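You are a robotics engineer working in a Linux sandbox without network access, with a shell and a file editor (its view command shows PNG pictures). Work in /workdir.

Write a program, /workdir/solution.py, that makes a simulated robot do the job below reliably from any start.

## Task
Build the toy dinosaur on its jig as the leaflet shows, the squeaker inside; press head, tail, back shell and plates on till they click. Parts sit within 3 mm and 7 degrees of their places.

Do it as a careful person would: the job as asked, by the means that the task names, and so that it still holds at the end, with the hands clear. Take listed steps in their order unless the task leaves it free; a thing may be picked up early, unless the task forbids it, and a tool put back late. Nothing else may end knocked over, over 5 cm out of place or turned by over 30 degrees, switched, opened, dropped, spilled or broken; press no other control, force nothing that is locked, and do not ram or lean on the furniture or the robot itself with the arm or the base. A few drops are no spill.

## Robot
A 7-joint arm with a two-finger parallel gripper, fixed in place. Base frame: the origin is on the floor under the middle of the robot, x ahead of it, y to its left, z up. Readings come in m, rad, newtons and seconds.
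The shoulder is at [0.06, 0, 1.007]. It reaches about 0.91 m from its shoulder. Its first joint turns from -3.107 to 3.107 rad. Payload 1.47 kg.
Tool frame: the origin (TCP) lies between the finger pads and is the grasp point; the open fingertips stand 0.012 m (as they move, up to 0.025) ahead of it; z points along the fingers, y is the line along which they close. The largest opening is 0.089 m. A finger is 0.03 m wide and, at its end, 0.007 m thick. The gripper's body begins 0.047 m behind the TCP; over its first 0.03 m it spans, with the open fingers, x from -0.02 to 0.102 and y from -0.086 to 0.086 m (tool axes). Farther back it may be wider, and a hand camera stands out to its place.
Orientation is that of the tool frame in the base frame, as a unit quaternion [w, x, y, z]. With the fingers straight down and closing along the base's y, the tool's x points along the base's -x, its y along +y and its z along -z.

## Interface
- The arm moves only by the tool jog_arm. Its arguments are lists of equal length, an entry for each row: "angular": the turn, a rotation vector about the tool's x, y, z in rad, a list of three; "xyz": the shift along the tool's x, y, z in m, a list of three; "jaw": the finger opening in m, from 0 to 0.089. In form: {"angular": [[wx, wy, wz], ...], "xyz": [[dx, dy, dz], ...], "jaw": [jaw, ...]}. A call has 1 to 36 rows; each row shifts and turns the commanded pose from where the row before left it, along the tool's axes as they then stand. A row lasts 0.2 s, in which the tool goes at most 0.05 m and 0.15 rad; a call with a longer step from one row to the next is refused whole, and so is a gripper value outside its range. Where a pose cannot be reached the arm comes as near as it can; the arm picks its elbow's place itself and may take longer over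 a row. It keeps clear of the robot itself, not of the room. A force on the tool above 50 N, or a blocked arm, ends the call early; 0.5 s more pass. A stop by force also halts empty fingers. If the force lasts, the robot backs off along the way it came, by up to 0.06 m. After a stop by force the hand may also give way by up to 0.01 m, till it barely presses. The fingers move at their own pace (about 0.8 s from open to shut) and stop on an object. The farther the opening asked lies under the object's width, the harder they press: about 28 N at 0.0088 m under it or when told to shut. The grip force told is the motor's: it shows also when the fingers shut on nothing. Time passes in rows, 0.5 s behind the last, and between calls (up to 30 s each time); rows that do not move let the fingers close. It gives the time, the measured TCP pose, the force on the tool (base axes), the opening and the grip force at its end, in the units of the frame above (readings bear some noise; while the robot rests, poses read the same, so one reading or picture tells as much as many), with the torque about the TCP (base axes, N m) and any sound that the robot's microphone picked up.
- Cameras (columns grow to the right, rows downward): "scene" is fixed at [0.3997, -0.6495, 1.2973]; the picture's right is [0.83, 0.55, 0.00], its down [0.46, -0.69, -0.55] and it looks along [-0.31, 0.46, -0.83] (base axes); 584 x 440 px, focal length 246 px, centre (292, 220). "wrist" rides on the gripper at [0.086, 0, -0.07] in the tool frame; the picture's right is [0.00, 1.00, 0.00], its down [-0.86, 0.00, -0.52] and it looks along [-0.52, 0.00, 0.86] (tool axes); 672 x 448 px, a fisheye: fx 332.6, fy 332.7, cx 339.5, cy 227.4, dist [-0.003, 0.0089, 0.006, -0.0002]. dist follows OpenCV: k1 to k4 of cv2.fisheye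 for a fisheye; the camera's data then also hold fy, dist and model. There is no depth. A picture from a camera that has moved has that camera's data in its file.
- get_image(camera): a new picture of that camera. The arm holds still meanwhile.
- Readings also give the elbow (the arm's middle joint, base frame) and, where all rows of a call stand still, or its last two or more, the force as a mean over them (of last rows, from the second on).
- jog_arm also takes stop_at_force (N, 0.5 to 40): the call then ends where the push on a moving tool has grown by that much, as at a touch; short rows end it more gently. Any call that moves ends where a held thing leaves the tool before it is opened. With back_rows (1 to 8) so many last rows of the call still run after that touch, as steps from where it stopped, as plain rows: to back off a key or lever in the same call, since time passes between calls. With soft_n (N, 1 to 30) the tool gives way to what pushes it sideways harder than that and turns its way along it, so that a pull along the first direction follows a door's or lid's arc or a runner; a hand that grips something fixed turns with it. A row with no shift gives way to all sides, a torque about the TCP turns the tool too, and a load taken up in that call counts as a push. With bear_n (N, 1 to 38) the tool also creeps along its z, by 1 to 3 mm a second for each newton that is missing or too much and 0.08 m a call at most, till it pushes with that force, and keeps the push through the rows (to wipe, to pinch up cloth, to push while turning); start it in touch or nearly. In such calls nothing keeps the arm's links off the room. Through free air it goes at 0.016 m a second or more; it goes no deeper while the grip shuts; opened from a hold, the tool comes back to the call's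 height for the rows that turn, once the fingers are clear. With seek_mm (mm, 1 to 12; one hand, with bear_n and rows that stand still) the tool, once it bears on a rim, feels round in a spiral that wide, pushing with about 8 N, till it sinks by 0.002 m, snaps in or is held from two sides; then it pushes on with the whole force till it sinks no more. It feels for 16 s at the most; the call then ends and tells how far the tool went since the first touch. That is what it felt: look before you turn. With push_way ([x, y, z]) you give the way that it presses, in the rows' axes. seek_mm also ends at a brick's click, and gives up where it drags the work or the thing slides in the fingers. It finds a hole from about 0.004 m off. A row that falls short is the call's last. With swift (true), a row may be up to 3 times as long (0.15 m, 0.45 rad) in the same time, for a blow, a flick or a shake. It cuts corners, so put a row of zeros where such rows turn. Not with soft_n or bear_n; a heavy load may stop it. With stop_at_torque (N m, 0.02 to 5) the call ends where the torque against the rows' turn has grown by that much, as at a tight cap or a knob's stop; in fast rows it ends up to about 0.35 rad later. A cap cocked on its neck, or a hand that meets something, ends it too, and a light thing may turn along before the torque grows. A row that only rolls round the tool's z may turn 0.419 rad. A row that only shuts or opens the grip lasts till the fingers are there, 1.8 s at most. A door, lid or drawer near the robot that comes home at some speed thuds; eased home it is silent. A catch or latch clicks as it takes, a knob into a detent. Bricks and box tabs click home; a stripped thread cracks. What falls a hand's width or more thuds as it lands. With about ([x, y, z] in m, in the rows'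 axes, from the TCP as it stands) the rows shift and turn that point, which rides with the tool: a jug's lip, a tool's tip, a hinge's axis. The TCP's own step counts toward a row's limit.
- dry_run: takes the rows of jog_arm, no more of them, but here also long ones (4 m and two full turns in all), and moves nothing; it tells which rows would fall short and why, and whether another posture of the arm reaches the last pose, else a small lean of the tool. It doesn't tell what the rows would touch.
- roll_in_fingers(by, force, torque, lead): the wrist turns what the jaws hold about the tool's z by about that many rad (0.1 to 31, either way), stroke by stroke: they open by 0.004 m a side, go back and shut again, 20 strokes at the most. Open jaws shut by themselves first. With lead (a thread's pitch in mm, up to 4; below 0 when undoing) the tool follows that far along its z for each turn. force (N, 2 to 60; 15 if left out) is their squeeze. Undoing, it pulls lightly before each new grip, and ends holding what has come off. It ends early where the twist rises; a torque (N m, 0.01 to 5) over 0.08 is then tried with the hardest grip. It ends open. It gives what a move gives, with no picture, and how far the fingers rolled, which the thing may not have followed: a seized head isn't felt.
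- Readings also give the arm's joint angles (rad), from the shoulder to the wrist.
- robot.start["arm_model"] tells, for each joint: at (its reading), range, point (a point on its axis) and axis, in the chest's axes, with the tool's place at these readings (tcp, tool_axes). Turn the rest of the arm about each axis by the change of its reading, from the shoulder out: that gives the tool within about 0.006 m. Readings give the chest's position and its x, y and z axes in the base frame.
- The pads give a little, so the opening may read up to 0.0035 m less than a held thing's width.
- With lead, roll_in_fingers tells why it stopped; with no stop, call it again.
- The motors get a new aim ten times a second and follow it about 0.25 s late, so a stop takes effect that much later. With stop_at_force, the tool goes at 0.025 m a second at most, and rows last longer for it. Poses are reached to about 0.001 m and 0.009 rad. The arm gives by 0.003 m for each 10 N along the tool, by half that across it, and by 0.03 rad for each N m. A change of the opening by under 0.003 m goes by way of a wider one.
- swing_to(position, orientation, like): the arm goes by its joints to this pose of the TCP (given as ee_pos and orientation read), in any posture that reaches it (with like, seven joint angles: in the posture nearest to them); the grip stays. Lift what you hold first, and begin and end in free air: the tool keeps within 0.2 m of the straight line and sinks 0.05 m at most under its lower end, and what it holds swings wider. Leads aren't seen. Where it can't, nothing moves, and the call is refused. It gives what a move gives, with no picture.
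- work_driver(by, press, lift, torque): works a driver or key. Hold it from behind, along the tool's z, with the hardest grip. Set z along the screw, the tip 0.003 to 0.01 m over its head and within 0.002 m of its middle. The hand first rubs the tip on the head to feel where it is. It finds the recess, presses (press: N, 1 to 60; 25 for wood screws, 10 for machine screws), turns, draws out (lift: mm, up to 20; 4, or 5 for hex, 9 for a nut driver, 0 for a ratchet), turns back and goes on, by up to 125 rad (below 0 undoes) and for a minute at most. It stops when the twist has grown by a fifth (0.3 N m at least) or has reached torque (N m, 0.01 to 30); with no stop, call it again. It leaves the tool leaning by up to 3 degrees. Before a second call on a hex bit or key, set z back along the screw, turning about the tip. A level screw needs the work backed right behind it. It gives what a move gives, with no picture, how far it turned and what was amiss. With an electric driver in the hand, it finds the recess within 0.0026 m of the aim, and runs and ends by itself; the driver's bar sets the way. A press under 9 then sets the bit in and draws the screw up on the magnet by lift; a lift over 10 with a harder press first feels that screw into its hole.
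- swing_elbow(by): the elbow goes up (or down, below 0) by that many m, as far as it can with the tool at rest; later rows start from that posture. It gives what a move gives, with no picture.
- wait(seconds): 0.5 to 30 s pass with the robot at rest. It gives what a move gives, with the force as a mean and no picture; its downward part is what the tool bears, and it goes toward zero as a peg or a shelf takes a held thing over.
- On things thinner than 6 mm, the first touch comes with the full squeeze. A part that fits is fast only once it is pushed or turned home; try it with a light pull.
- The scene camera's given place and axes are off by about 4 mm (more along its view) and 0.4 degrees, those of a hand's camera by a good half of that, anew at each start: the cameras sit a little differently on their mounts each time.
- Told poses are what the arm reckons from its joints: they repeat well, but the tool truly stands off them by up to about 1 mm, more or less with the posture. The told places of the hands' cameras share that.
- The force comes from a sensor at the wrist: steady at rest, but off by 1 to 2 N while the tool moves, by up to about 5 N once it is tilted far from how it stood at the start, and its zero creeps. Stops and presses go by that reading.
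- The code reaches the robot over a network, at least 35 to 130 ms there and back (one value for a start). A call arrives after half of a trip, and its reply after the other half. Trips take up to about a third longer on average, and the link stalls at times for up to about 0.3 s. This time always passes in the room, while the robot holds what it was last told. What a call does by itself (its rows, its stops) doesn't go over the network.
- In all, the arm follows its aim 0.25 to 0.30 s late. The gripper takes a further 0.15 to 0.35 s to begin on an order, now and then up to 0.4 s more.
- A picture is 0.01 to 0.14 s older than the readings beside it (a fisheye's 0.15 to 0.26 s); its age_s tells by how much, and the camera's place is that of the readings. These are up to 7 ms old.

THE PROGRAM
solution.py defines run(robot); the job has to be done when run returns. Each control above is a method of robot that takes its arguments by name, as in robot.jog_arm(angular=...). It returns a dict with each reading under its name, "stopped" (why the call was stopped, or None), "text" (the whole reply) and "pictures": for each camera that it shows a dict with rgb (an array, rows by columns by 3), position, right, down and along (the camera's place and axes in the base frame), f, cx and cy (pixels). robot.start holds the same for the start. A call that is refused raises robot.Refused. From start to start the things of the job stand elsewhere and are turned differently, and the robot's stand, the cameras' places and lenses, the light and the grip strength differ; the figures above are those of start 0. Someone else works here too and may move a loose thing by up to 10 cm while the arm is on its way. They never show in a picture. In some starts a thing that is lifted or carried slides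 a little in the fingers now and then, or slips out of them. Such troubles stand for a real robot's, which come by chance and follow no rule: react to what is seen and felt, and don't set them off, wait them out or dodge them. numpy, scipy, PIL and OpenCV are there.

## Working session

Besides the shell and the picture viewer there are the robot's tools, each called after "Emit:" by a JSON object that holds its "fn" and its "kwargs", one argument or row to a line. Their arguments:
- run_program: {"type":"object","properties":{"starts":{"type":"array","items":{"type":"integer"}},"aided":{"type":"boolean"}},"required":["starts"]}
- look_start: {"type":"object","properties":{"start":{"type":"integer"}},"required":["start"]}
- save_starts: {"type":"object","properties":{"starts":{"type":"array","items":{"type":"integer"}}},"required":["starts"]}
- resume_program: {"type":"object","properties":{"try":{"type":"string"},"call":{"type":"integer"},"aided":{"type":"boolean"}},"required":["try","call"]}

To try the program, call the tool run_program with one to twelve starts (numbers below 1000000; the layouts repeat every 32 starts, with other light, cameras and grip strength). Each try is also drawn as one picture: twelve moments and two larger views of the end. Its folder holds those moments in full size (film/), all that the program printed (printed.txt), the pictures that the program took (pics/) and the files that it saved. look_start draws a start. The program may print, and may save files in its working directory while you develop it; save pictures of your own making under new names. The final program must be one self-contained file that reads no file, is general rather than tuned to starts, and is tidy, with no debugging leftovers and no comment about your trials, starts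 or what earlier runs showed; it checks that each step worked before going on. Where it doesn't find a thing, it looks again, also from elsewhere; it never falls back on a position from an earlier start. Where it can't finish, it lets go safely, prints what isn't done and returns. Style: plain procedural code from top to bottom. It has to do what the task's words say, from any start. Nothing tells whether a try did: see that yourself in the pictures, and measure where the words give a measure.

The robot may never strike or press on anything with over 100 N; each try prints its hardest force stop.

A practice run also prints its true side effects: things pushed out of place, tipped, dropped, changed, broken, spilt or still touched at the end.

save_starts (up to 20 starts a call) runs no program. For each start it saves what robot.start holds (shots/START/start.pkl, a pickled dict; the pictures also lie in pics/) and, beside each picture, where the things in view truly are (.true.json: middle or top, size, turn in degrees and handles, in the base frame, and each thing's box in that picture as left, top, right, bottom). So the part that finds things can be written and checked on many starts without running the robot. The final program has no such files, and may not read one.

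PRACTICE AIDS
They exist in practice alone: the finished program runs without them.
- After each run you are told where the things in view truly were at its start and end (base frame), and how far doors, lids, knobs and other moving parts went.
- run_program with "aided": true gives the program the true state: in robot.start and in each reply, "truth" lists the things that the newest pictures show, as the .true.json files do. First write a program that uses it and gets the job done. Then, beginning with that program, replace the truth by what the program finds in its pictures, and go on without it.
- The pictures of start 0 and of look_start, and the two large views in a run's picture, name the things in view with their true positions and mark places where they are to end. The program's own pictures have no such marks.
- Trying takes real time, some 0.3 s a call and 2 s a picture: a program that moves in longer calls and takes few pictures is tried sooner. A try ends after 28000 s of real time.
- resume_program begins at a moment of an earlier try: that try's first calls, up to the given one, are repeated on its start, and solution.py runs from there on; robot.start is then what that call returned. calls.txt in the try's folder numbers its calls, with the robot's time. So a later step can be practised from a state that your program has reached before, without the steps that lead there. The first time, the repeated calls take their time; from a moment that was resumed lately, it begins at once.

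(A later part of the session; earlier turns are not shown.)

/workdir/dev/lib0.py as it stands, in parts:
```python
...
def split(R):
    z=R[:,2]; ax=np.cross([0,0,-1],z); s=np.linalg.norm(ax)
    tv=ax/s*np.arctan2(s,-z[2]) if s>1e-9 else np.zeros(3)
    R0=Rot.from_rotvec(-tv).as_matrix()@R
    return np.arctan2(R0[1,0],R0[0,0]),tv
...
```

```bash
cd /workdir && cat > dev/t20.py <<'EOF'
import glob,re,collections
S=collections.defaultdict(list)
for k in '024 026 029 030 034 035 037 038 039'.split():
  for f in glob.glob(f'/workdir/runs/{k}_*/trace.txt'):
    cur=None; nth=0
    for l in open(f):
        m=re.search(r'plan_step (\w+) plate (STAGE\S* )?c.* y(\S+) s(-?\d+) d\d+ t(\d+)/(\d+)',l)
        if 'plan_step' in l: cur=m
        if 'set_in' in l and cur and not cur.group(2):
            n=l.count('3N:'); ok='ok' in l; short=float(re.search(r'short (\S+)',l).group(1))
            s=int(cur.group(4)); t=int(cur.group(6))
            key=(cur.group(1),'y'+cur.group(3),'behind' if s<0 else 'front' if s>0 else 'mid','t0' if t<8 else 't15' if t<23 else 't30+')
            S[key].append((n if ok else 99,short))
for k,v in sorted(S.items()):
    print(k,len(v),'retries',[n for n,_ in v if n>1],'high',sum(s>3.5 for n,s in v))
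EOF
python3 dev/t20.py
```

```text
('large', 'y0', 'behind', 't0') 18 retries [3] high 1
('large', 'y0', 'front', 't0') 53 retries [7, 3] high 0
('medium', 'y0', 'behind', 't0') 26 retries [] high 0
('medium', 'y0', 'behind', 't15') 25 retries [99, 99, 99, 7] high 3
('medium', 'y0', 'behind', 't30+') 7 retries [] high 1
('medium', 'y0', 'front', 't0') 68 retries [3, 99] high 1
('medium', 'y0', 'front', 't15') 15 retries [2] high 1
('medium', 'y0', 'front', 't30+') 4 retries [3, 3] high 1
('small', 'y0', 'behind', 't0') 15 retries [3] high 0
('small', 'y0', 'behind', 't15') 19 retries [] high 0
('small', 'y0', 'behind', 't30+') 10 retries [] high 1
('small', 'y0', 'front', 't0') 11 retries [] high 0
('small', 'y0', 'front', 't15') 30 retries [] high 0
('small', 'y0', 'front', 't30+') 4 retries [] high 0
('small', 'y0', 'mid', 't0') 1 retries [] high 0
('small', 'y0', 'mid', 't15') 34 retries [] high 1
('small', 'y0', 'mid', 't30+') 8 retries [3] high 0
('small', 'y2.5', 'behind', 't30+') 9 retries [] high 1
('small', 'y2.5', 'mid', 't15') 1 retries [] high 0
('small', 'y2.5', 'mid', 't30+') 1 retries [] high 0
```

Emit:
{"fn": "run_program", "kwargs": {
  "starts": [437,438,439,440,441,442,443,444,445,446,447]
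}}

```text
start 437: the program ran to its end; ended at 1709 s after 866 calls; force stops 0; side effects: none; picture: runs/040_start437/film.png
truly, at the start (base frame, m): figure jig middle [0.461, 0.177, 0.75], turned -118.0 degrees; cream belly shell middle [0.144, 0.416, 0.762], turned 41.0 degrees; dinosaur leg middle [0.561, 0.318, 0.754], turned 38.0 degrees; dinosaur leg middle [0.587, 0.066, 0.76], turned -17.0 degrees; dinosaur leg middle [0.758, 0.133, 0.754], turned 85.0 degrees; dinosaur leg middle [0.726, -0.112, 0.754], turned 55.0 degrees; black squeaker middle [0.695, 0.282, 0.752], turned -158.0 degrees; dinosaur head middle [0.499, 0.457, 0.755], turned -47.0 degrees; dinosaur tail middle [0.354, 0.337, 0.759], turned -46.0 degrees; teal back shell middle [0.253, 0.454, 0.765], turned 132.0 degrees; small red back plate middle [0.644, 0.043, 0.76], turned -165.0 degrees; medium red back plate middle [0.576, 0.129, 0.758], turned 137.0 degrees; large red back plate middle [0.723, 0.08, 0.769], turned -45.0 degrees; medium red back plate middle [0.922, 0.112, 0.758], turned -101.0 degrees; small red back plate middle [0.793, 0.077, 0.754], turned 143.0 degrees; tray of dinosaur shells middle [0.288, 0.414, 0.747], turned -48.0 degrees
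truly, at the end (base frame, m): figure jig middle [0.461, 0.177, 0.75], turned -118.0 degrees; cream belly shell middle [0.536, -0.028, 0.759], turned -180.0 degrees; dinosaur leg middle [0.466, 0.149, 0.774], turned 38.0 degrees; dinosaur leg middle [0.491, 0.199, 0.768], turned -54.0 degrees; dinosaur leg middle [0.428, 0.155, 0.768], turned 39.0 degrees; dinosaur leg middle [0.463, 0.214, 0.768], turned 90.0 degrees; dinosaur head middle [0.609, -0.027, 0.777], turned -179.0 degrees; dinosaur tail middle [0.461, -0.028, 0.777], turned -180.0 degrees; teal back shell middle [0.537, -0.028, 0.792], turned 0.0 degrees; small red back plate middle [0.62, 0.415, 0.747], turned -151.0 degrees; medium red back plate middle [0.514, -0.028, 0.821], turned 1.0 degrees; large red back plate middle [0.537, -0.028, 0.825], turned -180.0 degrees; medium red back plate middle [0.54, 0.37, 0.758], turned 30.0 degrees; small red back plate middle [0.493, -0.028, 0.815], turned -179.0 degrees; tray of dinosaur shells middle [0.288, 0.414, 0.747], turned -48.0 degrees; white parts board middle [0.682, 0.038, 0.749], turned -45.0 degrees
TIME LIMIT

start 438: the program ran to its end; ended at 817 s after 590 calls; force stops 0; side effects: none; picture: runs/040_start438/film.png
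truly, at the start (base frame, m): figure jig middle [0.369, -0.009, 0.75], turned -159.0 degrees; cream belly shell middle [0.418, 0.433, 0.763], turned 134.0 degrees; dinosaur leg middle [0.331, -0.199, 0.754], turned -74.0 degrees; dinosaur leg middle [0.688, -0.348, 0.754], turned 167.0 degrees; dinosaur leg middle [0.573, -0.344, 0.754], turned 59.0 degrees; dinosaur leg middle [0.318, -0.144, 0.754], turned 47.0 degrees; black squeaker middle [0.562, -0.067, 0.752], turned 120.0 degrees; dinosaur head middle [0.589, 0.009, 0.755], turned -4.0 degrees; dinosaur tail middle [0.307, 0.171, 0.755], turned -118.0 degrees; teal back shell middle [0.538, 0.355, 0.765], turned -87.0 degrees; small red back plate middle [0.612, -0.199, 0.754], turned -141.0 degrees; medium red back plate middle [0.476, -0.213, 0.764], turned -160.0 degrees; large red back plate middle [0.518, -0.305, 0.769], turned -90.0 degrees; medium red back plate middle [0.436, -0.398, 0.764], turned -69.0 degrees; small red back plate middle [0.456, -0.359, 0.76], turned -36.0 degrees; white parts board middle [0.46, -0.305, 0.749], turned -90.0 degrees
truly, at the end (base frame, m): figure jig middle [0.369, -0.009, 0.75], turned -159.0 degrees; cream belly shell middle [0.369, -0.009, 0.791], turned -159.0 degrees; dinosaur leg middle [0.331, -0.003, 0.768], turned -84.0 degrees; dinosaur leg middle [0.396, 0.018, 0.768], turned 4.0 degrees; dinosaur head middle [0.437, 0.016, 0.809], turned -160.0 degrees; dinosaur tail middle [0.299, -0.036, 0.809], turned -159.0 degrees; teal back shell middle [0.369, -0.009, 0.824], turned 21.0 degrees; small red back plate middle [0.328, -0.025, 0.847], turned 20.0 degrees; medium red back plate middle [0.391, -0.001, 0.853], turned -158.0 degrees; large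 red back plate middle [0.369, -0.009, 0.856], turned 21.0 degrees; medium red back plate middle [0.348, -0.017, 0.853], turned 21.0 degrees; small red back plate middle [0.41, 0.007, 0.847], turned 21.0 degrees; dinosaur leaflet middle [0.765, -0.073, 0.873], turned -93.0 degrees
The dinosaur is built.

start 439: the program ran to its end; ended at 1066 s after 730 calls; force stops 0; side effects: none; picture: runs/040_start439/film.png
truly, at the start (base frame, m): figure jig middle [0.421, -0.077, 0.75], turned -71.0 degrees; cream belly shell middle [0.335, 0.379, 0.761], turned 7.0 degrees; dinosaur leg middle [0.463, -0.254, 0.76], turned 127.0 degrees; dinosaur leg middle [0.455, -0.495, 0.754], turned 47.0 degrees; dinosaur leg middle [0.34, -0.315, 0.754], turned -93.0 degrees; black squeaker middle [0.382, -0.403, 0.758], turned 162.0 degrees; dinosaur head middle [0.653, 0.241, 0.755], turned -57.0 degrees; dinosaur tail middle [0.409, 0.248, 0.759], turned 113.0 degrees; teal back shell middle [0.482, 0.296, 0.765], turned 100.0 degrees; small red back plate middle [0.601, -0.2, 0.754], turned 24.0 degrees; medium red back plate middle [0.566, -0.128, 0.758], turned -29.0 degrees; large red back plate middle [0.518, -0.305, 0.769], turned -90.0 degrees; medium red back plate middle [0.507, -0.501, 0.758], turned 52.0 degrees; white parts board middle [0.46, -0.305, 0.749], turned -90.0 degrees
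truly, at the end (base frame, m): figure jig middle [0.421, -0.077, 0.75], turned -71.0 degrees; cream belly shell middle [0.422, -0.077, 0.791], turned -71.0 degrees; dinosaur leg middle [0.451, -0.103, 0.768], turned 40.0 degrees; dinosaur head middle [0.398, -0.009, 0.809], turned -70.0 degrees; dinosaur tail middle [0.446, -0.148, 0.809], turned -71.0 degrees; teal back shell middle [0.422, -0.077, 0.824], turned -71.0 degrees; small red back plate middle [0.407, -0.035, 0.847], turned -71.0 degrees; medium red back plate middle [0.414, -0.055, 0.853], turned -71.0 degrees; large red back plate middle [0.422, -0.077, 0.856], turned -71.0 degrees; medium red back plate middle [0.429, -0.099, 0.853], turned 108.0 degrees; small red back plate middle [0.436, -0.119, 0.847], turned 108.0 degrees; dinosaur leaflet middle [0.765, -0.083, 0.873], turned -82.0 degrees; white parts board middle [0.461, -0.303, 0.749], turned -89.0 degrees
The small plate has slipped out of the fingers.
The dinosaur is built.

start 440: the program ran to its end; ended at 865 s after 626 calls; force stops 0; side effects: none; picture: runs/040_start440/film.png
truly, at the start (base frame, m): figure jig middle [0.446, 0.275, 0.75], turned 42.0 degrees; cream belly shell middle [0.113, 0.545, 0.763], turned 61.0 degrees; dinosaur leg middle [0.405, 0.097, 0.754], turned -135.0 degrees; dinosaur leg middle [0.641, 0.26, 0.754], turned 22.0 degrees; dinosaur leg middle [0.695, -0.034, 0.757], turned -87.0 degrees; dinosaur leg middle [0.444, 0.134, 0.754], turned -160.0 degrees; black squeaker middle [0.545, 0.201, 0.752], turned 166.0 degrees; dinosaur head middle [0.182, 0.459, 0.759], turned -164.0 degrees; dinosaur tail middle [0.232, 0.302, 0.755], turned -56.0 degrees; teal back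 shell middle [0.4, 0.538, 0.761], turned -47.0 degrees; small red back plate middle [0.839, 0.201, 0.754], turned 16.0 degrees; medium red back plate middle [0.521, 0.161, 0.758], turned -149.0 degrees; tray of dinosaur shells middle [0.226, 0.463, 0.747], turned -42.0 degrees
truly, at the end (base frame, m): figure jig middle [0.446, 0.275, 0.75], turned 42.0 degrees; cream belly shell middle [0.446, 0.275, 0.791], turned 42.0 degrees; dinosaur leg middle [0.41, 0.264, 0.768], turned 37.0 degrees; dinosaur leg middle [0.459, 0.312, 0.768], turned -106.0 degrees; dinosaur head middle [0.392, 0.227, 0.809], turned 42.0 degrees; dinosaur tail middle [0.502, 0.325, 0.809], turned 42.0 degrees; teal back shell middle [0.446, 0.275, 0.824], turned -138.0 degrees; small red back plate middle [0.413, 0.245, 0.847], turned -139.0 degrees; medium red back plate middle [0.463, 0.29, 0.853], turned -138.0 degrees; large red back plate middle [0.446, 0.275, 0.856], turned 42.0 degrees; medium red back plate middle [0.429, 0.259, 0.853], turned -137.0 degrees; small red back plate middle [0.478, 0.304, 0.847], turned -138.0 degrees
The dinosaur is built.

start 441: the program ran to its end; ended at 993 s after 718 calls; force stops 0; side effects: none; picture: runs/040_start441/film.png
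truly, at the start (base frame, m): figure jig middle [0.499, 0.293, 0.75], turned -45.0 degrees; cream belly shell middle [0.178, 0.402, 0.759], turned -79.0 degrees; dinosaur leg middle [0.771, 0.003, 0.754], turned 77.0 degrees; dinosaur leg middle [0.423, 0.162, 0.754], turned -84.0 degrees; dinosaur leg middle [0.626, -0.006, 0.751], turned -37.0 degrees; dinosaur leg middle [0.561, 0.385, 0.754], turned 87.0 degrees; black squeaker middle [0.659, 0.253, 0.752], turned -47.0 degrees; dinosaur head middle [0.333, 0.25, 0.755], turned -151.0 degrees; dinosaur tail middle [0.445, 0.715, 0.755], turned 121.0 degrees; teal back shell middle [0.274, 0.542, 0.765], turned -174.0 degrees; small red back plate middle [0.634, 0.099, 0.76], turned 11.0 degrees; medium red back plate middle [0.614, 0.339, 0.758], turned -101.0 degrees; large red back plate middle [0.723, 0.15, 0.769], turned -45.0 degrees; medium red back plate middle [0.886, -0.054, 0.758], turned -142.0 degrees; small red back plate middle [0.851, 0.051, 0.754], turned -11.0 degrees
truly, at the end (base frame, m): figure jig middle [0.499, 0.293, 0.75], turned -45.0 degrees; dinosaur leg middle [0.509, 0.256, 0.768], turned 132.0 degrees; dinosaur head middle [0.448, 0.344, 0.809], turned -44.0 degrees; dinosaur tail middle [0.552, 0.24, 0.809], turned -45.0 degrees; teal back shell middle [0.499, 0.293, 0.824], turned 135.0 degrees; small red back plate middle [0.468, 0.324, 0.847], turned -46.0 degrees; medium red back plate middle [0.515, 0.277, 0.853], turned -47.0 degrees; large red back plate middle [0.499, 0.293, 0.856], turned -45.0 degrees; medium red back plate middle [0.483, 0.309, 0.853], turned 134.0 degrees; small red back plate middle [0.53, 0.262, 0.847], turned 136.0 degrees; dinosaur leaflet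 middle [0.702, 0.441, 0.873], turned -46.0 degrees
The dinosaur is built.

start 442: the program ran to its end; ended at 780 s after 585 calls; force stops 0; side effects: none; picture: runs/040_start442/film.png
truly, at the start (base frame, m): figure jig middle [0.429, -0.043, 0.75], turned 174.0 degrees; cream belly shell middle [0.319, 0.323, 0.761], turned -171.0 degrees; dinosaur leg middle [0.437, -0.481, 0.754], turned 71.0 degrees; dinosaur leg middle [0.584, -0.093, 0.754], turned 59.0 degrees; dinosaur leg middle [0.485, -0.537, 0.754], turned 140.0 degrees; dinosaur leg middle [0.445, -0.151, 0.754], turned 42.0 degrees; black squeaker middle [0.303, -0.256, 0.752], turned -70.0 degrees; dinosaur head middle [0.639, 0.067, 0.755], turned 89.0 degrees; dinosaur tail middle [0.31, 0.22, 0.755], turned 115.0 degrees; teal back shell middle [0.673, 0.283, 0.761], turned -113.0 degrees; small red back plate middle [0.637, -0.157, 0.754], turned 138.0 degrees; medium red back plate middle [0.55, -0.131, 0.758], turned 9.0 degrees; large red back plate middle [0.518, -0.305, 0.769], turned -90.0 degrees; medium red back plate middle [0.486, -0.348, 0.764], turned -134.0 degrees; small red back plate middle [0.565, -0.428, 0.745], turned -26.0 degrees; tray of dinosaur shells middle [0.46, 0.245, 0.747], turned -90.0 degrees
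truly, at the end (base frame, m): figure jig middle [0.429, -0.043, 0.75], turned 174.0 degrees; cream belly shell middle [0.429, -0.042, 0.791], turned 174.0 degrees; dinosaur leg middle [0.465, -0.031, 0.768], turned 123.0 degrees; dinosaur leg middle [0.398, -0.02, 0.768], turned 92.0 degrees; dinosaur head middle [0.501, -0.05, 0.809], turned 174.0 degrees; dinosaur tail middle [0.354, -0.035, 0.809], turned 174.0 degrees; teal back shell middle [0.429, -0.042, 0.824], turned 174.0 degrees; small red back plate middle [0.473, -0.047, 0.847], turned 174.0 degrees; medium red back plate middle [0.406, -0.04, 0.853], turned -7.0 degrees; large red back plate middle [0.429, -0.042, 0.856], turned -6.0 degrees; medium red back plate middle [0.452, -0.045, 0.853], turned -6.0 degrees; small red back plate middle [0.386, -0.038, 0.847], turned -7.0 degrees; dinosaur leaflet middle [0.803, -0.034, 0.873], turned -100.0 degrees; white parts board middle [0.46, -0.305, 0.749], turned -90.0 degrees
The dinosaur is built.

start 443: the program ran to its end; ended at 851 s after 640 calls; force stops 0; side effects: none; picture: runs/040_start443/film.png
truly, at the start (base frame, m): figure jig middle [0.421, -0.057, 0.75], turned -81.0 degrees; cream belly shell middle [0.253, 0.229, 0.759], turned -116.0 degrees; dinosaur leg middle [0.631, -0.332, 0.754], turned 26.0 degrees; dinosaur leg middle [0.28, -0.324, 0.754], turned -64.0 degrees; dinosaur leg middle [0.557, -0.002, 0.754], turned -179.0 degrees; dinosaur leg middle [0.422, -0.565, 0.754], turned -3.0 degrees; black squeaker middle [0.286, -0.379, 0.752], turned 155.0 degrees; dinosaur head middle [0.309, -0.136, 0.755], turned 103.0 degrees; dinosaur tail middle [0.652, 0.299, 0.755], turned 129.0 degrees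; teal back shell middle [0.387, 0.3, 0.765], turned -52.0 degrees; medium red back plate middle [0.523, -0.181, 0.758], turned 59.0 degrees; large red back plate middle [0.468, -0.305, 0.769], turned -90.0 degrees; medium red back plate middle [0.568, -0.335, 0.758], turned 63.0 degrees; white parts board middle [0.41, -0.305, 0.749], turned -90.0 degrees; dinosaur leaflet middle [0.699, -0.067, 0.873], turned -89.0 degrees
truly, at the end (base frame, m): figure jig middle [0.421, -0.057, 0.75], turned -81.0 degrees; cream belly shell middle [0.421, -0.058, 0.791], turned -81.0 degrees; dinosaur leg middle [0.4, -0.026, 0.768], turned -20.0 degrees; dinosaur leg middle [0.446, -0.088, 0.768], turned -141.0 degrees; dinosaur head middle [0.409, 0.014, 0.809], turned -80.0 degrees; dinosaur tail middle [0.434, -0.132, 0.809], turned -80.0 degrees; teal back shell middle [0.421, -0.058, 0.824], turned 99.0 degrees; small red back plate middle [0.414, -0.014, 0.847], turned -82.0 degrees; medium red back plate middle [0.418, -0.035, 0.853], turned 98.0 degrees; large red back plate middle [0.421, -0.058, 0.856], turned -81.0 degrees; medium red back plate middle [0.425, -0.08, 0.853], turned 99.0 degrees; small red back plate middle [0.429, -0.101, 0.847], turned -81.0 degrees; dinosaur leaflet middle [0.699, -0.067, 0.873], turned -89.0 degrees; white parts board middle [0.41, -0.305, 0.749], turned -90.0 degrees
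The dinosaur is built.

start 444: the program ran to its end; ended at 1089 s after 733 calls; force stops 0; side effects: none; picture: runs/040_start444/film.png
truly, at the start (base frame, m): figure jig middle [0.421, 0.16, 0.75], turned -171.0 degrees; cream belly shell middle [0.14, 0.482, 0.763], turned 47.0 degrees; dinosaur leg middle [0.533, 0.079, 0.754], turned 49.0 degrees; dinosaur leg middle [0.652, 0.271, 0.754], turned 46.0 degrees; dinosaur leg middle [0.763, -0.015, 0.76], turned 48.0 degrees; dinosaur leg middle [0.704, -0.045, 0.76], turned 6.0 degrees; black squeaker middle [0.671, 0.223, 0.752], turned 103.0 degrees; dinosaur head middle [0.245, 0.334, 0.759], turned -63.0 degrees; dinosaur tail middle [0.587, 0.326, 0.755], turned -68.0 degrees; teal back shell middle [0.265, 0.507, 0.765], turned -70.0 degrees; small red back plate middle [0.857, 0.164, 0.754], turned 178.0 degrees; medium red back plate middle [0.725, 0.173, 0.745], turned -100.0 degrees; large red back plate middle [0.723, 0.08, 0.769], turned -45.0 degrees; medium red back plate middle [0.777, 0.026, 0.766], turned -45.0 degrees; small red back plate middle [0.899, 0.119, 0.754], turned 91.0 degrees; white parts board middle [0.682, 0.039, 0.749], turned -45.0 degrees
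truly, at the end (base frame, m): figure jig middle [0.421, 0.16, 0.75], turned -171.0 degrees; cream belly shell middle [0.421, 0.16, 0.791], turned -171.0 degrees; dinosaur leg middle [0.452, 0.181, 0.768], turned 39.0 degrees; dinosaur leg middle [0.385, 0.174, 0.768], turned 104.0 degrees; dinosaur head middle [0.493, 0.171, 0.809], turned -171.0 degrees; dinosaur tail middle [0.347, 0.148, 0.809], turned -170.0 degrees; teal back shell middle [0.421, 0.16, 0.824], turned -171.0 degrees; small red back plate middle [0.465, 0.167, 0.847], turned 11.0 degrees; medium red back plate middle [0.398, 0.156, 0.853], turned 10.0 degrees; large red back plate middle [0.421, 0.16, 0.856], turned 9.0 degrees; medium red back plate middle [0.444, 0.164, 0.853], turned 10.0 degrees; small red back plate middle [0.378, 0.153, 0.847], turned -171.0 degrees; white parts board middle [0.683, 0.039, 0.749], turned -45.0 degrees
The dinosaur is built.

start 445: the program ran to its end; ended at 1408 s after 953 calls; force stops 0; side effects: none; picture: runs/040_start445/film.png
truly, at the start (base frame, m): figure jig middle [0.525, -0.266, 0.75], turned -171.0 degrees; cream belly shell middle [0.394, 0.253, 0.763], turned -102.0 degrees; dinosaur leg middle [0.381, -0.537, 0.76], turned -21.0 degrees; dinosaur leg middle [0.351, -0.456, 0.754], turned 16.0 degrees; dinosaur leg middle [0.4, -0.448, 0.76], turned 138.0 degrees; dinosaur leg middle [0.576, -0.682, 0.754], turned 131.0 degrees; black squeaker middle [0.295, -0.241, 0.752], turned -126.0 degrees; dinosaur head middle [0.537, 0.105, 0.759], turned 67.0 degrees; dinosaur tail middle [0.308, 0.008, 0.755], turned -4.0 degrees; teal back shell middle [0.505, 0.23, 0.766], turned -175.0 degrees; small red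 back plate middle [0.35, -0.251, 0.754], turned 80.0 degrees; medium red back plate middle [0.571, -0.336, 0.745], turned -96.0 degrees; large red back plate middle [0.518, -0.455, 0.769], turned -90.0 degrees; medium red back plate middle [0.583, -0.43, 0.758], turned 24.0 degrees; small red back plate middle [0.66, -0.595, 0.754], turned 109.0 degrees; dinosaur leaflet middle [0.751, -0.202, 0.873], turned -88.0 degrees
truly, at the end (base frame, m): figure jig middle [0.525, -0.266, 0.75], turned -171.0 degrees; cream belly shell middle [0.525, -0.266, 0.791], turned -170.0 degrees; dinosaur leg middle [0.489, -0.253, 0.768], turned -17.0 degrees; dinosaur leg middle [0.556, -0.245, 0.768], turned 165.0 degrees; dinosaur head middle [0.596, -0.254, 0.809], turned -170.0 degrees; dinosaur tail middle [0.451, -0.278, 0.809], turned -172.0 degrees; teal back shell middle [0.525, -0.266, 0.824], turned -170.0 degrees; small red back plate middle [0.482, -0.273, 0.847], turned -171.0 degrees; medium red back plate middle [0.548, -0.262, 0.853], turned 10.0 degrees; large red back plate middle [0.525, -0.266, 0.856], turned 10.0 degrees; medium red back plate middle [0.503, -0.27, 0.853], turned 10.0 degrees; small red back plate middle [0.569, -0.258, 0.847], turned 9.0 degrees; dinosaur leaflet middle [0.751, -0.202, 0.873], turned -88.0 degrees; white parts board middle [0.46, -0.455, 0.749], turned -90.0 degrees
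The back has slipped out of the fingers.
The back has slipped out of the fingers.
The dinosaur is built.

start 446: the program ran to its end; ended at 1744 s after 910 calls; force stops 0; side effects: none; picture: runs/040_start446/film.png
truly, at the start (base frame, m): figure jig middle [0.375, -0.074, 0.75], turned 86.0 degrees; cream belly shell middle [0.405, 0.193, 0.763], turned -130.0 degrees; dinosaur leg middle [0.498, -0.519, 0.754], turned 30.0 degrees; dinosaur leg middle [0.452, -0.45, 0.76], turned 175.0 degrees; dinosaur leg middle [0.556, -0.115, 0.754], turned 93.0 degrees; dinosaur leg middle [0.403, -0.21, 0.754], turned -66.0 degrees; black squeaker middle [0.332, -0.361, 0.752], turned -37.0 degrees; dinosaur head middle [0.598, -0.033, 0.755], turned 64.0 degrees; dinosaur tail middle [0.476, 0.071, 0.759], turned -160.0 degrees; teal back shell middle [0.653, 0.243, 0.761], turned 110.0 degrees; small red back plate middle [0.581, -0.201, 0.754], turned 108.0 degrees; medium red back plate middle [0.62, -0.146, 0.758], turned -99.0 degrees; large red back plate middle [0.518, -0.355, 0.769], turned -90.0 degrees; medium red back plate middle [0.436, -0.585, 0.758], turned -137.0 degrees; small red back plate middle [0.477, -0.414, 0.76], turned 104.0 degrees; tray of dinosaur shells middle [0.454, 0.195, 0.747], turned -90.0 degrees
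truly, at the end (base frame, m): figure jig middle [0.375, -0.074, 0.75], turned 86.0 degrees; cream belly shell middle [0.503, -0.177, 0.759], turned 150.0 degrees; dinosaur leg middle [0.388, -0.109, 0.768], turned -115.0 degrees; dinosaur leg middle [0.358, -0.039, 0.768], turned -124.0 degrees; dinosaur leg middle [0.357, -0.107, 0.768], turned 91.0 degrees; dinosaur leg middle [0.396, -0.041, 0.768], turned -147.0 degrees; dinosaur head middle [0.566, -0.214, 0.777], turned 149.0 degrees; dinosaur tail middle [0.439, -0.139, 0.777], turned 150.0 degrees; teal back shell middle [0.634, -0.133, 0.761], turned 20.0 degrees; small red back plate middle [0.574, -0.226, 0.745], turned -180.0 degrees; medium red back plate middle [0.677, -0.186, 0.745], turned -125.0 degrees; large red back plate middle [0.518, -0.355, 0.769], turned -90.0 degrees; tray of dinosaur shells middle [0.454, 0.195, 0.747], turned -90.0 degrees
The head has slipped out of the fingers.
The back has slipped out of the fingers.
TIME LIMIT

start 447: the program ran to its end; ended at 1064 s after 721 calls; force stops 0; side effects: none; picture: runs/040_start447/film.png
truly, at the start (base frame, m): figure jig middle [0.474, 0.3, 0.75], turned -55.0 degrees; cream belly shell middle [0.19, 0.404, 0.759], turned 134.0 degrees; dinosaur leg middle [0.539, 0.079, 0.754], turned -63.0 degrees; dinosaur leg middle [0.688, 0.344, 0.754], turned 128.0 degrees; dinosaur leg middle [0.808, 0.146, 0.754], turned -130.0 degrees; dinosaur leg middle [0.377, 0.237, 0.754], turned 135.0 degrees; black squeaker middle [0.612, 0.169, 0.758], turned -40.0 degrees; dinosaur head middle [0.258, 0.758, 0.755], turned -74.0 degrees; dinosaur tail middle [0.279, 0.283, 0.755], turned 114.0 degrees; teal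 back shell middle [0.455, 0.534, 0.761], turned 140.0 degrees; small red back plate middle [0.698, 0.295, 0.754], turned 89.0 degrees; medium red back plate middle [0.492, 0.418, 0.758], turned -130.0 degrees; large red back plate middle [0.688, 0.186, 0.769], turned -45.0 degrees; medium red back plate middle [0.905, 0.079, 0.758], turned 57.0 degrees; tray of dinosaur shells middle [0.258, 0.534, 0.747], turned -45.0 degrees
truly, at the end (base frame, m): figure jig middle [0.474, 0.3, 0.75], turned -55.0 degrees; cream belly shell middle [0.474, 0.299, 0.791], turned -55.0 degrees; dinosaur leg middle [0.467, 0.336, 0.768], turned -144.0 degrees; dinosaur head middle [0.432, 0.359, 0.809], turned -55.0 degrees; dinosaur tail middle [0.516, 0.237, 0.809], turned -56.0 degrees; teal back shell middle [0.474, 0.299, 0.824], turned 124.0 degrees; small red back plate middle [0.499, 0.263, 0.847], turned 125.0 degrees; medium red back plate middle [0.461, 0.318, 0.853], turned -57.0 degrees; large red back plate middle [0.474, 0.299, 0.856], turned -56.0 degrees; medium red back plate middle [0.487, 0.281, 0.853], turned 125.0 degrees; small red back plate middle [0.449, 0.336, 0.847], turned 124.0 degrees; white parts board middle [0.646, 0.144, 0.749], turned -45.0 degrees
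The leg has slipped out of the fingers.
The tail has slipped out of the fingers.
The dinosaur is built.
```

```bash
cd /workdir; awk '{t=$1+0} t>=560 && t<=1150' runs/040_start437/trace.txt | grep -vE "come_down floor|has_stayed" | cut -c1-170 | head -90
```

```text
568s c354 v71 sits tail home [-0.1  0.2  0.3] -0.5 cs0.83
574s c360 v73 sits belly home [ 0.5 -0.1 -0.1] 0.0 cs0.82
574s c360 v73 sits squeaker home [0.  0.1 0.2] 0.0 cs0.98
574s c360 v73 sits head home [ 0.2  0.5 -0.4] 0.1 cs0.91
574s c360 v73 sits tail home [0.5 0.1 0.2] -0.0 cs0.82
582s c366 v75 inspect back [252.  453.1 765.1] r0.07 -> back [251.8 453.3 765.1] q0.78 L0 h132 views 2
582s c366 v75 plan_step back c0.7(p0.1 q0.1) y0 s0 d4 t0/0 m7
600s c376 v76 pick_up True gap 58.9/59.0
604s c380 v77 aim hand q0.72 [-0.7 -0.3 -1.1] [-0.2  0.3 -0.4] goal [-0.2  0.   0.2]
608s c384 v78 aim hand q0.72 [-0.2 -0.2 -0.1] [ 0.  0. -0.] goal [-0.3 -0.6  0.7]
612s c386 v78 HEARD snap
612s c386 v78 set_in ok short 1.5 F[-0.5, -0.3, -1.3] 3N:10.9
623s c396 v80 sits back home [-0.2 -0.1  0.1] 0.0 cs0.91
630s c402 v82 inspect small [792.3  76.2 754.5] r0.07 -> small plate [792.   76.  754.5] q0.81 L0 h144 views 2
630s c402 v82 plan_step small plate c0.7(p0.2 q0.2) y0 s-6 d5 t15/15 m7
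650s c412 v83 pick_up True gap 9.9/10.0
656s c417 v84 aim hand q0.70 [-0.4 -0.5 -0.6] [ 1.6 -0.7  0.4] goal [0.  0.3 0.1]
660s c421 v85 aim hand q0.67 [-0.  -0.2  0.2] [0.2 1.2 0.6] goal [0.1 0.4 0.1]
663s c423 v85 HEARD snap
663s c423 v85 set_in ok short 1.7 F[-0.6, 0.1, -0.4] 3N:13.1
675s c433 v87 sits small plate home [-0.9 -0.4  0. ] 0.1 cs0.95
682s c439 v89 inspect medium [575.6 129.2 757.9] r0.07 -> medium plate [575.6 128.9 758.1] q0.84 L0 h136 views 2
682s c439 v89 plan_step medium plate c0.5(p0.1 q0.1) y0 s6 d7 t0/0 m7
698s c449 v90 pick_up True gap 9.9/10.0
702s c453 v91 aim hand q0.79 [0.3 0.2 0.3] [0.4 1.3 0.2] goal [-0.1 -0.2 -0.3]
707s c457 v92 aim hand q0.83 [0.3 0.  0.3] [0.1 0.2 0.1] goal [-0.2  0.3  0.5]
711s c459 v92 HEARD snap
711s c459 v92 set_in ok short -0.6 F[-0.1, 0.0, 0.4] 3N:15.8
723s c469 v94 sits medium plate home [-0.7 -0.1  0.5] 1.8 cs0.94
730s c475 v96 inspect large [721.6  78.7 769.5] r0.07 -> large plate [722.6  79.  769.4] q0.79 L0 h136 views 2
730s c475 v96 plan_step large plate c0.6(p0.2 q0.1) y0 s6 d9 t0/0 m7
748s c485 v97 pick_up True gap 10.5/10.0
753s c489 v98 aim hand q0.86 [ 0.9  0.2 -0.2] [ 1.6 -0.1 -0. ] goal [ 0.2 -0.  -0.1]
758s c493 v99 aim hand q0.84 [ 0.6  0.1 -0.1] [ 0.1 -0.1  0.2] goal [0.2 0.2 0.3]
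762s c495 v99 HEARD snap
762s c495 v99 set_in ok short -0.2 F[-0.5, -0.1, 0.4] 3N:15.6
773s c505 v101 sits large plate home [-0.9 -0.2  0.2] 0.5 cs0.90
780s c511 v103 inspect medium [924.3 110.  758. ] r0.07 -> medium plate [920.5 111.2 758. ] q0.81 L0 h79 views 2
780s c511 v103 plan_step medium plate STAGE-slot c11.5(p2.5 q1.1) y2.5 s-8 d4 t45/45 m7
800s c522 v104 pick_up True gap 19.2/19.2
818s c528 v105 aim hand q0.72 [-0.8 -0.  -0.8] [-0.8  0.4 -0.6] goal [-2.  -0.4  0.3]
823s c532 v106 aim hand q0.76 [-0.   0.3 -0.1] [ 0.6 -0.7  0.6] goal [-1.9 -0.7  0.3]
827s c534 v106 set_in ok short 0.2 F[0.4, -0.3, -0.7] 3N:15.2
844s c546 v108 inspect medium [668.1 131.1 766.5] r0.07 -> medium plate [669.2 132.2 764.1] q0.82 L0 h135 views 2
844s c546 v108 plan_step medium plate c1.7(p0.5 q0.1) y0 s-8 d5 t0/0 m7
863s c556 v109 pick_up True gap 9.9/10.0
868s c560 v110 aim hand q0.68 [-0.9 -0.3 -1.6] [ 1.8 -1.2 -0.3] goal [-0.5 -0.5 -0.1]
873s c564 v111 aim hand q0.72 [ 0.4 -0.1 -0.5] [-0.1  1.   0.3] goal [-0.5 -0.7  0.3]
877s c566 v111 HEARD snap
877s c566 v111 set_in ok short 1.7 F[0.0, -0.1, 0.2] 3N:13.6
888s c576 v113 sits medium plate home [-0.4 -0.3  0.4] -0.1 cs0.91
896s c582 v115 inspect small [644.1  42.  760.4] r0.07 -> small plate [643.2  41.6 760.3] q0.72 L0 h16 views 2
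896s c582 v115 plan_step small plate c0.9(p0.1 q0.4) y0 s-6 d5 t15/15 m7
911s c592 v116 pick_up True gap 9.9/10.0
915s c596 v117 aim hand q0.59 [-0.5 -0.3 -0.7] [-0.5  0.6  0.7] goal [-0.7 -0.3 -0.1]
921s c600 v118 aim hand q0.75 [ 0.6 -0.2 -1. ] [ 0.8 -0.5 -0.1] goal [-0.9 -0.6  0. ]
927s c604 v118 HEARD pop
929s c607 v119 aim hand q0.74 [ 0.5 -0.1 -0.5] [0.3 0.3 0.1] goal [-0.9 -0.4 -0.1]
933s c610 v119 HEARD snap
936s c614 v120 aim hand q0.77 [ 0.1 -0.1 -0.6] [ 0.3 -0.2  0.2] goal [-4.  -7.7  2.8]
944s c621 v121 aim hand q0.66 [ 0.4 -0.1  0.2] [-1.1  1.1 -1.3] goal [-1.3 -2.   0.9]
951s c628 v122 aim hand q0.71 [ 0.1  0.2 -0.3] [0.4 0.1 0.3] goal [-0.6 -0.5  1.3]
958s c635 v123 aim hand q0.65 [-0.1 -0.1  0.1] [-0.2  0.2 -0.2] goal [-0.9 -0.3  1.4]
966s c642 v124 aim hand q0.67 [0.5 0.3 0. ] [ 0.  -0.9  0.3] goal [-0.6  0.4  0.9]
973s c649 v125 aim hand q0.73 [-0.1 -0.2 -0.6] [-0.  -0.  -0.1] goal [-1.2  0.1  1.4]
980s c656 v126 aim hand q0.69 [0.2 0.1 0. ] [-0.1  0.2 -0.2] goal [-1.4 -0.2  1.4]
987s c663 v127 aim hand q0.70 [ 0.2 -0.2 -0.1] [ 0.3 -0.5  0.1] goal [-1.6 -0.3  1.4]
995s c670 v128 aim hand q0.69 [ 0.5  0.1 -0.7] [ 0.1 -0.2  1.3] goal [-1.5 -0.4  1.3]
1000s c674 v128 set_in FAILED short 17.7 F[-0.4, -0.4, -0.9] 3N:5.8 5N:0.6 3N:3.4 5N:1.8 3N:2.9 5N:1.1 3N:0.5 5N:0.3 3N:0.5 5N:0.3 3N:2.0 5N:0.2 3N:1.6 5N:0.2 3N:1.7 5N:0
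1000s c674 v128 deliver FAILED gap 9.9
1001s c675 v128 HEARD pop
1005s c680 v130 aim hand q0.68 [-0.4  0.5  0.3] [-0.1 -0.3  0.1] goal [0. 0. 0.]
1015s c686 v130 give_up set down
1023s c693 v132 inspect small [552.5 377.5 754.5] r0.07 -> small plate [620.2 414.3 747. ] q0.82 L76 h-151 views 2
1032s c699 v134 inspect small [552.5 377.5 754.5] r0.16 -> small plate [620.  414.4 745.3] q0.81 L75 h-152 views 2
1041s c705 v136 inspect small [620.  414.4 745.3] r0.07 -> small plate [619.6 414.1 747. ] q0.80 L76 h-150 views 2
1049s c711 v138 sits back away [-0.2 -0.1  0.1] 0.0 cs-1.00
1056s c717 v140 locate FAILED belly
1056s c717 v140 sits back away [-0.2 -0.1  0.1] 0.0 cs-1.00
1063s c723 v142 locate FAILED belly
1063s c723 v142 sits back away [-0.2 -0.1  0.1] 0.0 cs-1.00
1139s c735 v146 inspect back [460.9 176.9 823.7] r0.16 -> back [467.8 182.9 833.2] q0.66 L6 h64 UNSURE views 4
```

View /workdir/runs/040_start437/film.png

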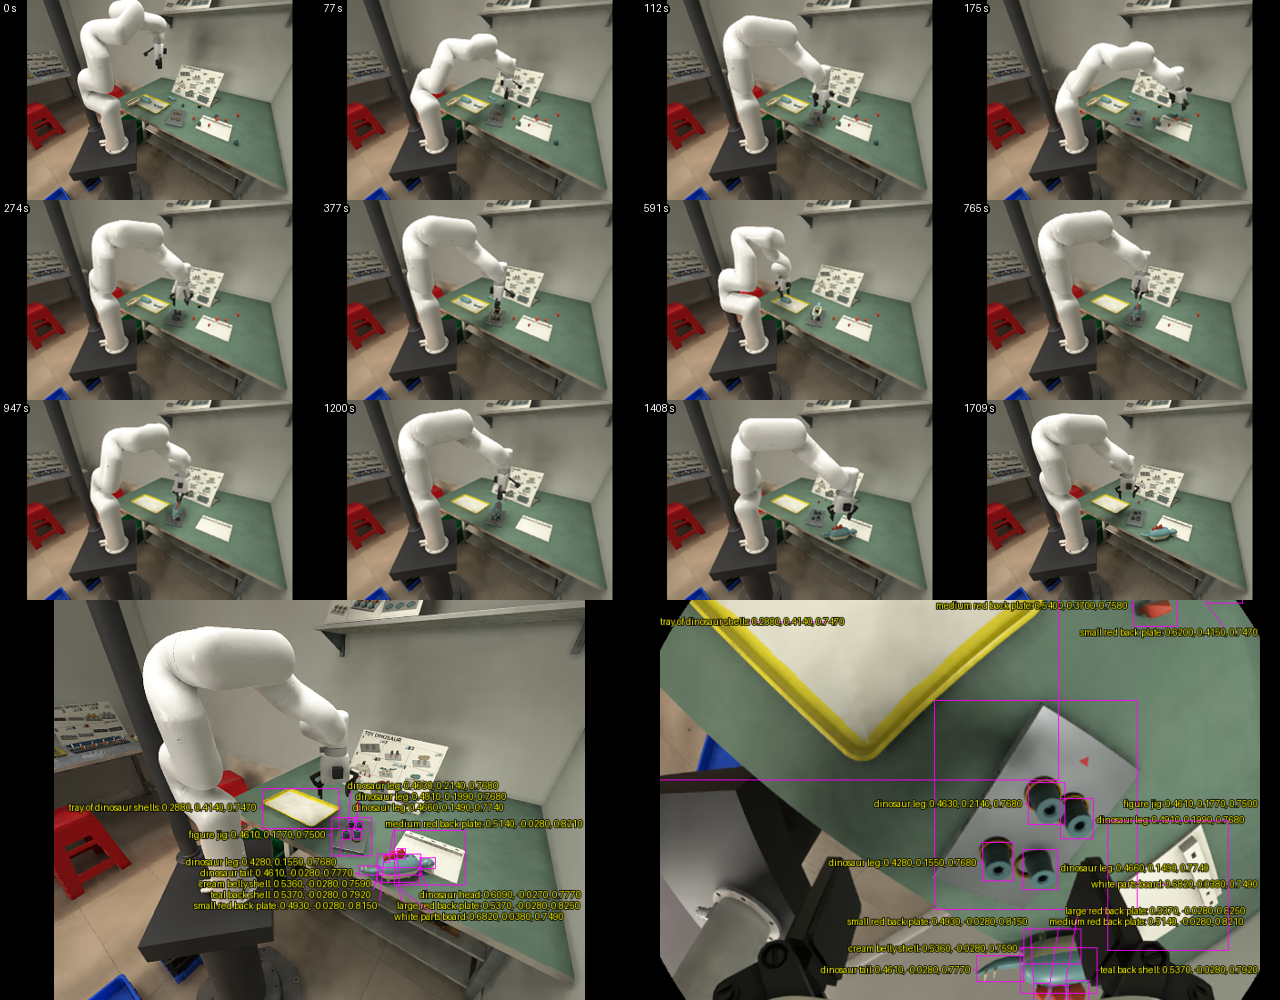

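```bash
cd /workdir && awk '{t=$1+0} t>=370' runs/040_start446/trace.txt | grep -vE "come_down floor|has_stayed" | cut -c1-150 | awk '/LOST back/{f=1} {a[NR]=$0} f&&!s{s=NR} END{for(i=s-8;i<=NR&&i<s+48;i++)print a[i]}'; echo; awk '{t=$1+0} t>=1139 && t<=1420' runs/040_start437/trace.txt | grep -vE "come_down floor|has_stayed| aim " | cut -c1-150
```

```text
661s c468 v100 hover BLOCKED h12 short 23.5 F[-0.9, -0.1, -0.8]
665s c471 v100 hover BLOCKED h14 short 23.4 F[-0.9, 0.1, -0.9]
666s c473 v101 aim hand q0.30 [ 0. -0. -0.] [ 0.  0. -0.] goal [-1.1  1.9 -0.2]
666s c473 v101 set_in FAILED short 31.0 F[-0.7, -0.1, -1.0]
666s c473 v101 deliver FAILED gap 51.3
671s c476 v102 STOPPED the held thing left the tool; the commanded pose is now the measured one
671s c476 v102 travel FAILED miss 122.9 goal [536.6 -69.1 836.6] j [-0.2  0.2  0.   2.2  0.4  0.7 -1.6] at [-0.3 -0.1  0.   2.5  0.3  0.8 -1.9]
671s c476 v102 deliver FAILED gap 8.7
675s c478 v102 give_up LOST back
720s c491 v106 inspect back [537.8 -67.5 754.9] r0.16 -> back [ 633.9 -133.7  757.9] q0.78 L179 r-179 h-160 views 2
756s c497 v108 inspect back [ 633.9 -133.7  757.9] r0.07 -> back [ 633.1 -133.5  758.9] q0.76 L179 r179 h20 views 2
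769s c503 v110 sits belly away [0.1 0.8 0.1] -0.2 cs-1.00
776s c509 v112 sits belly away [0.1 0.8 0.1] -0.2 cs-1.00
782s c515 v114 sits belly away [0.1 0.8 0.1] -0.2 cs-1.00
822s c524 v117 inspect belly [374.9 -74.7 789.9] r0.16 -> belly [464.9 -81.8 770.5] q0.77 L142 r142 h85 views 3
891s c533 v120 inspect belly [464.9 -81.8 770.5] r0.07 -> belly [464.3 -82.3 773.4] q0.70 L145 r145 h85 views 3
891s c533 v120 plan_step belly STAGE-tipped c15.6(p1.2 q1.0) y5 s-3 d9 t64/59 m7
941s c545 v121 pick_up True gap 55.5/58.4
947s c549 v121 HEARD thud
948s c551 v122 aim hand q0.30 [ 0. -0.  0.] [-0. -0.  0.] goal [0. 0. 0.]
954s c554 v122 hover BLOCKED h16 short 28.7 F[0.8, 0.2, -0.1]
965s c563 v124 inspect belly [527.5 -52.5 786.9] r0.07 -> belly [551.1 -64.5 758.8] q0.73 L0 h93 views 2
1002s c569 v126 inspect belly [527.5 -52.5 786.9] r0.16 -> belly [551.5 -64.4 758.8] q0.74 L0 h93 views 2
1038s c575 v128 inspect belly [551.5 -64.4 758.8] r0.07 -> belly [551.  -64.6 758.8] q0.72 L0 h93 views 2
1038s c575 v128 plan_step belly c0.3(p0.1 q0.2) y0 s0 d9 t15/15 m7
1080s c585 v129 pick_up True gap 58.9/58.6
1087s c590 v130 locate FAILED jig
1087s c590 v130 aim hand q0.63 [-0.   0.6 -0.5] [-0.1  0.1 -0.1] goal None
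1087s c590 v130 deliver FAILED gap 58.9
1093s c596 v132 aim hand q0.65 [-0.9 -0.  -0.5] [ 0.1 -0.1 -0. ] goal [0. 0. 0.]
1101s c601 v132 give_up set down
1114s c614 v136 overview 
1152s c620 v138 inspect belly [444.  -79.5 763.1] r0.1 -> belly [521.3 -51.2 758.8] q0.74 L0 h-1 views 2
1171s c626 v140 sits leg away [-0.   0.2  0.3] 0.0 cs-1.00
1177s c632 v142 sits leg away [-0.   0.2  0.3] 0.0 cs-1.00
1183s c638 v144 sits leg away [-0.   0.2  0.3] 0.0 cs-1.00
1183s c638 v144 sits leg near [ 2.3  0.2 -0.6] 0.0 cs0.85
1189s c644 v146 sits leg home [-0.4  0.8  0.7] 0.0 cs0.90
1189s c644 v146 sits leg away [-0.2  0.1  0.4] 0.0 cs-1.00
1196s c650 v148 sits leg away [-0.2  0.1  0.4] 0.0 cs-1.00
1202s c656 v150 sits leg away [-0.2  0.1  0.4] 0.0 cs-1.00
1202s c656 v150 sits leg home [-1.5 -0.4 -1.6] 0.0 cs0.91
1242s c665 v153 inspect leg [395.9 -41.9 767.7] r0.16 -> leg [ 503.4 -104.3  753.5] q0.74 L0 h2 views 3
1278s c671 v155 inspect leg [ 503.4 -104.3  753.5] r0.07 -> leg [ 502.5 -104.2  753. ] q0.82 L0 h136 views 2
1278s c671 v155 plan_step leg c2.3(p0.1 q0.6) y0 s-12 d8 t15/15 m7
1320s c681 v156 pick_up True gap 22.4/22.5
1324s c685 v157 aim hand q0.69 [-0.1  0.5  0.4] [ 0.5  0.5 -0.1] goal [ 0.4  0.3 -0.2]
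1330s c688 v157 hover BLOCKED h12 short 14.0 F[-0.4, -0.4, 0.2]
1331s c690 v158 aim hand q0.76 [-0.1 -0.   0. ] [ 0.2 -0.5 -0.1] goal [ 0.2  0.3 -0.1]
1334s c692 v158 hover BLOCKED h10 short 12.4 F[-0.2, -0.6, 0.4]
1337s c696 v159 aim hand q0.64 [-0.2  0.3  0.2] [0.  0.5 0.1] goal [ 0.   0.2 -0.1]
1341s c699 v159 set_in ok short 0.4 F[0.5, -0.3, 0.4] 3N:4.7 5N:3.7
1352s c709 v161 sits leg home [ 0.2 -0.2 -0. ] 0.0 cs0.75
1416s c721 v165 inspect leg [601.2 -57.  783.6] r0.07 -> leg [658.4  25.3 752. ] q0.76 L1 h134 views 4
1416s c721 v165 plan_step leg c5.3(p0.2 q2.5) y0 s-12 d3 t15/15 m7
1462s c731 v166 pick_up True gap 21.3/22.5

1139s c735 v146 inspect back [460.9 176.9 823.7] r0.16 -> back [467.8 182.9 833.2] q0.66 L6 h64 UNSURE views 4
1201s c744 v149 inspect back [467.8 182.9 833.2] r0.07 -> back [467.9 182.5 834.2] q0.66 L6 h64 views 3
1201s c744 v149 plan_step back STAGE-upright c3.6(p0.1 q0.0) y0 s0 d6 t6/0 m7
1246s c754 v150 pick_up True gap 58.9/59.0
1257s c762 v151 hover BLOCKED h16 short 32.3 F[-0.1, -0.5, -2.0]
1338s c777 v155 inspect back [537.5 -27.5 761.1] r0.07 -> back [535.2 -28.9 761.5] q0.49 L180 r180 h1 UNSURE views 4
```

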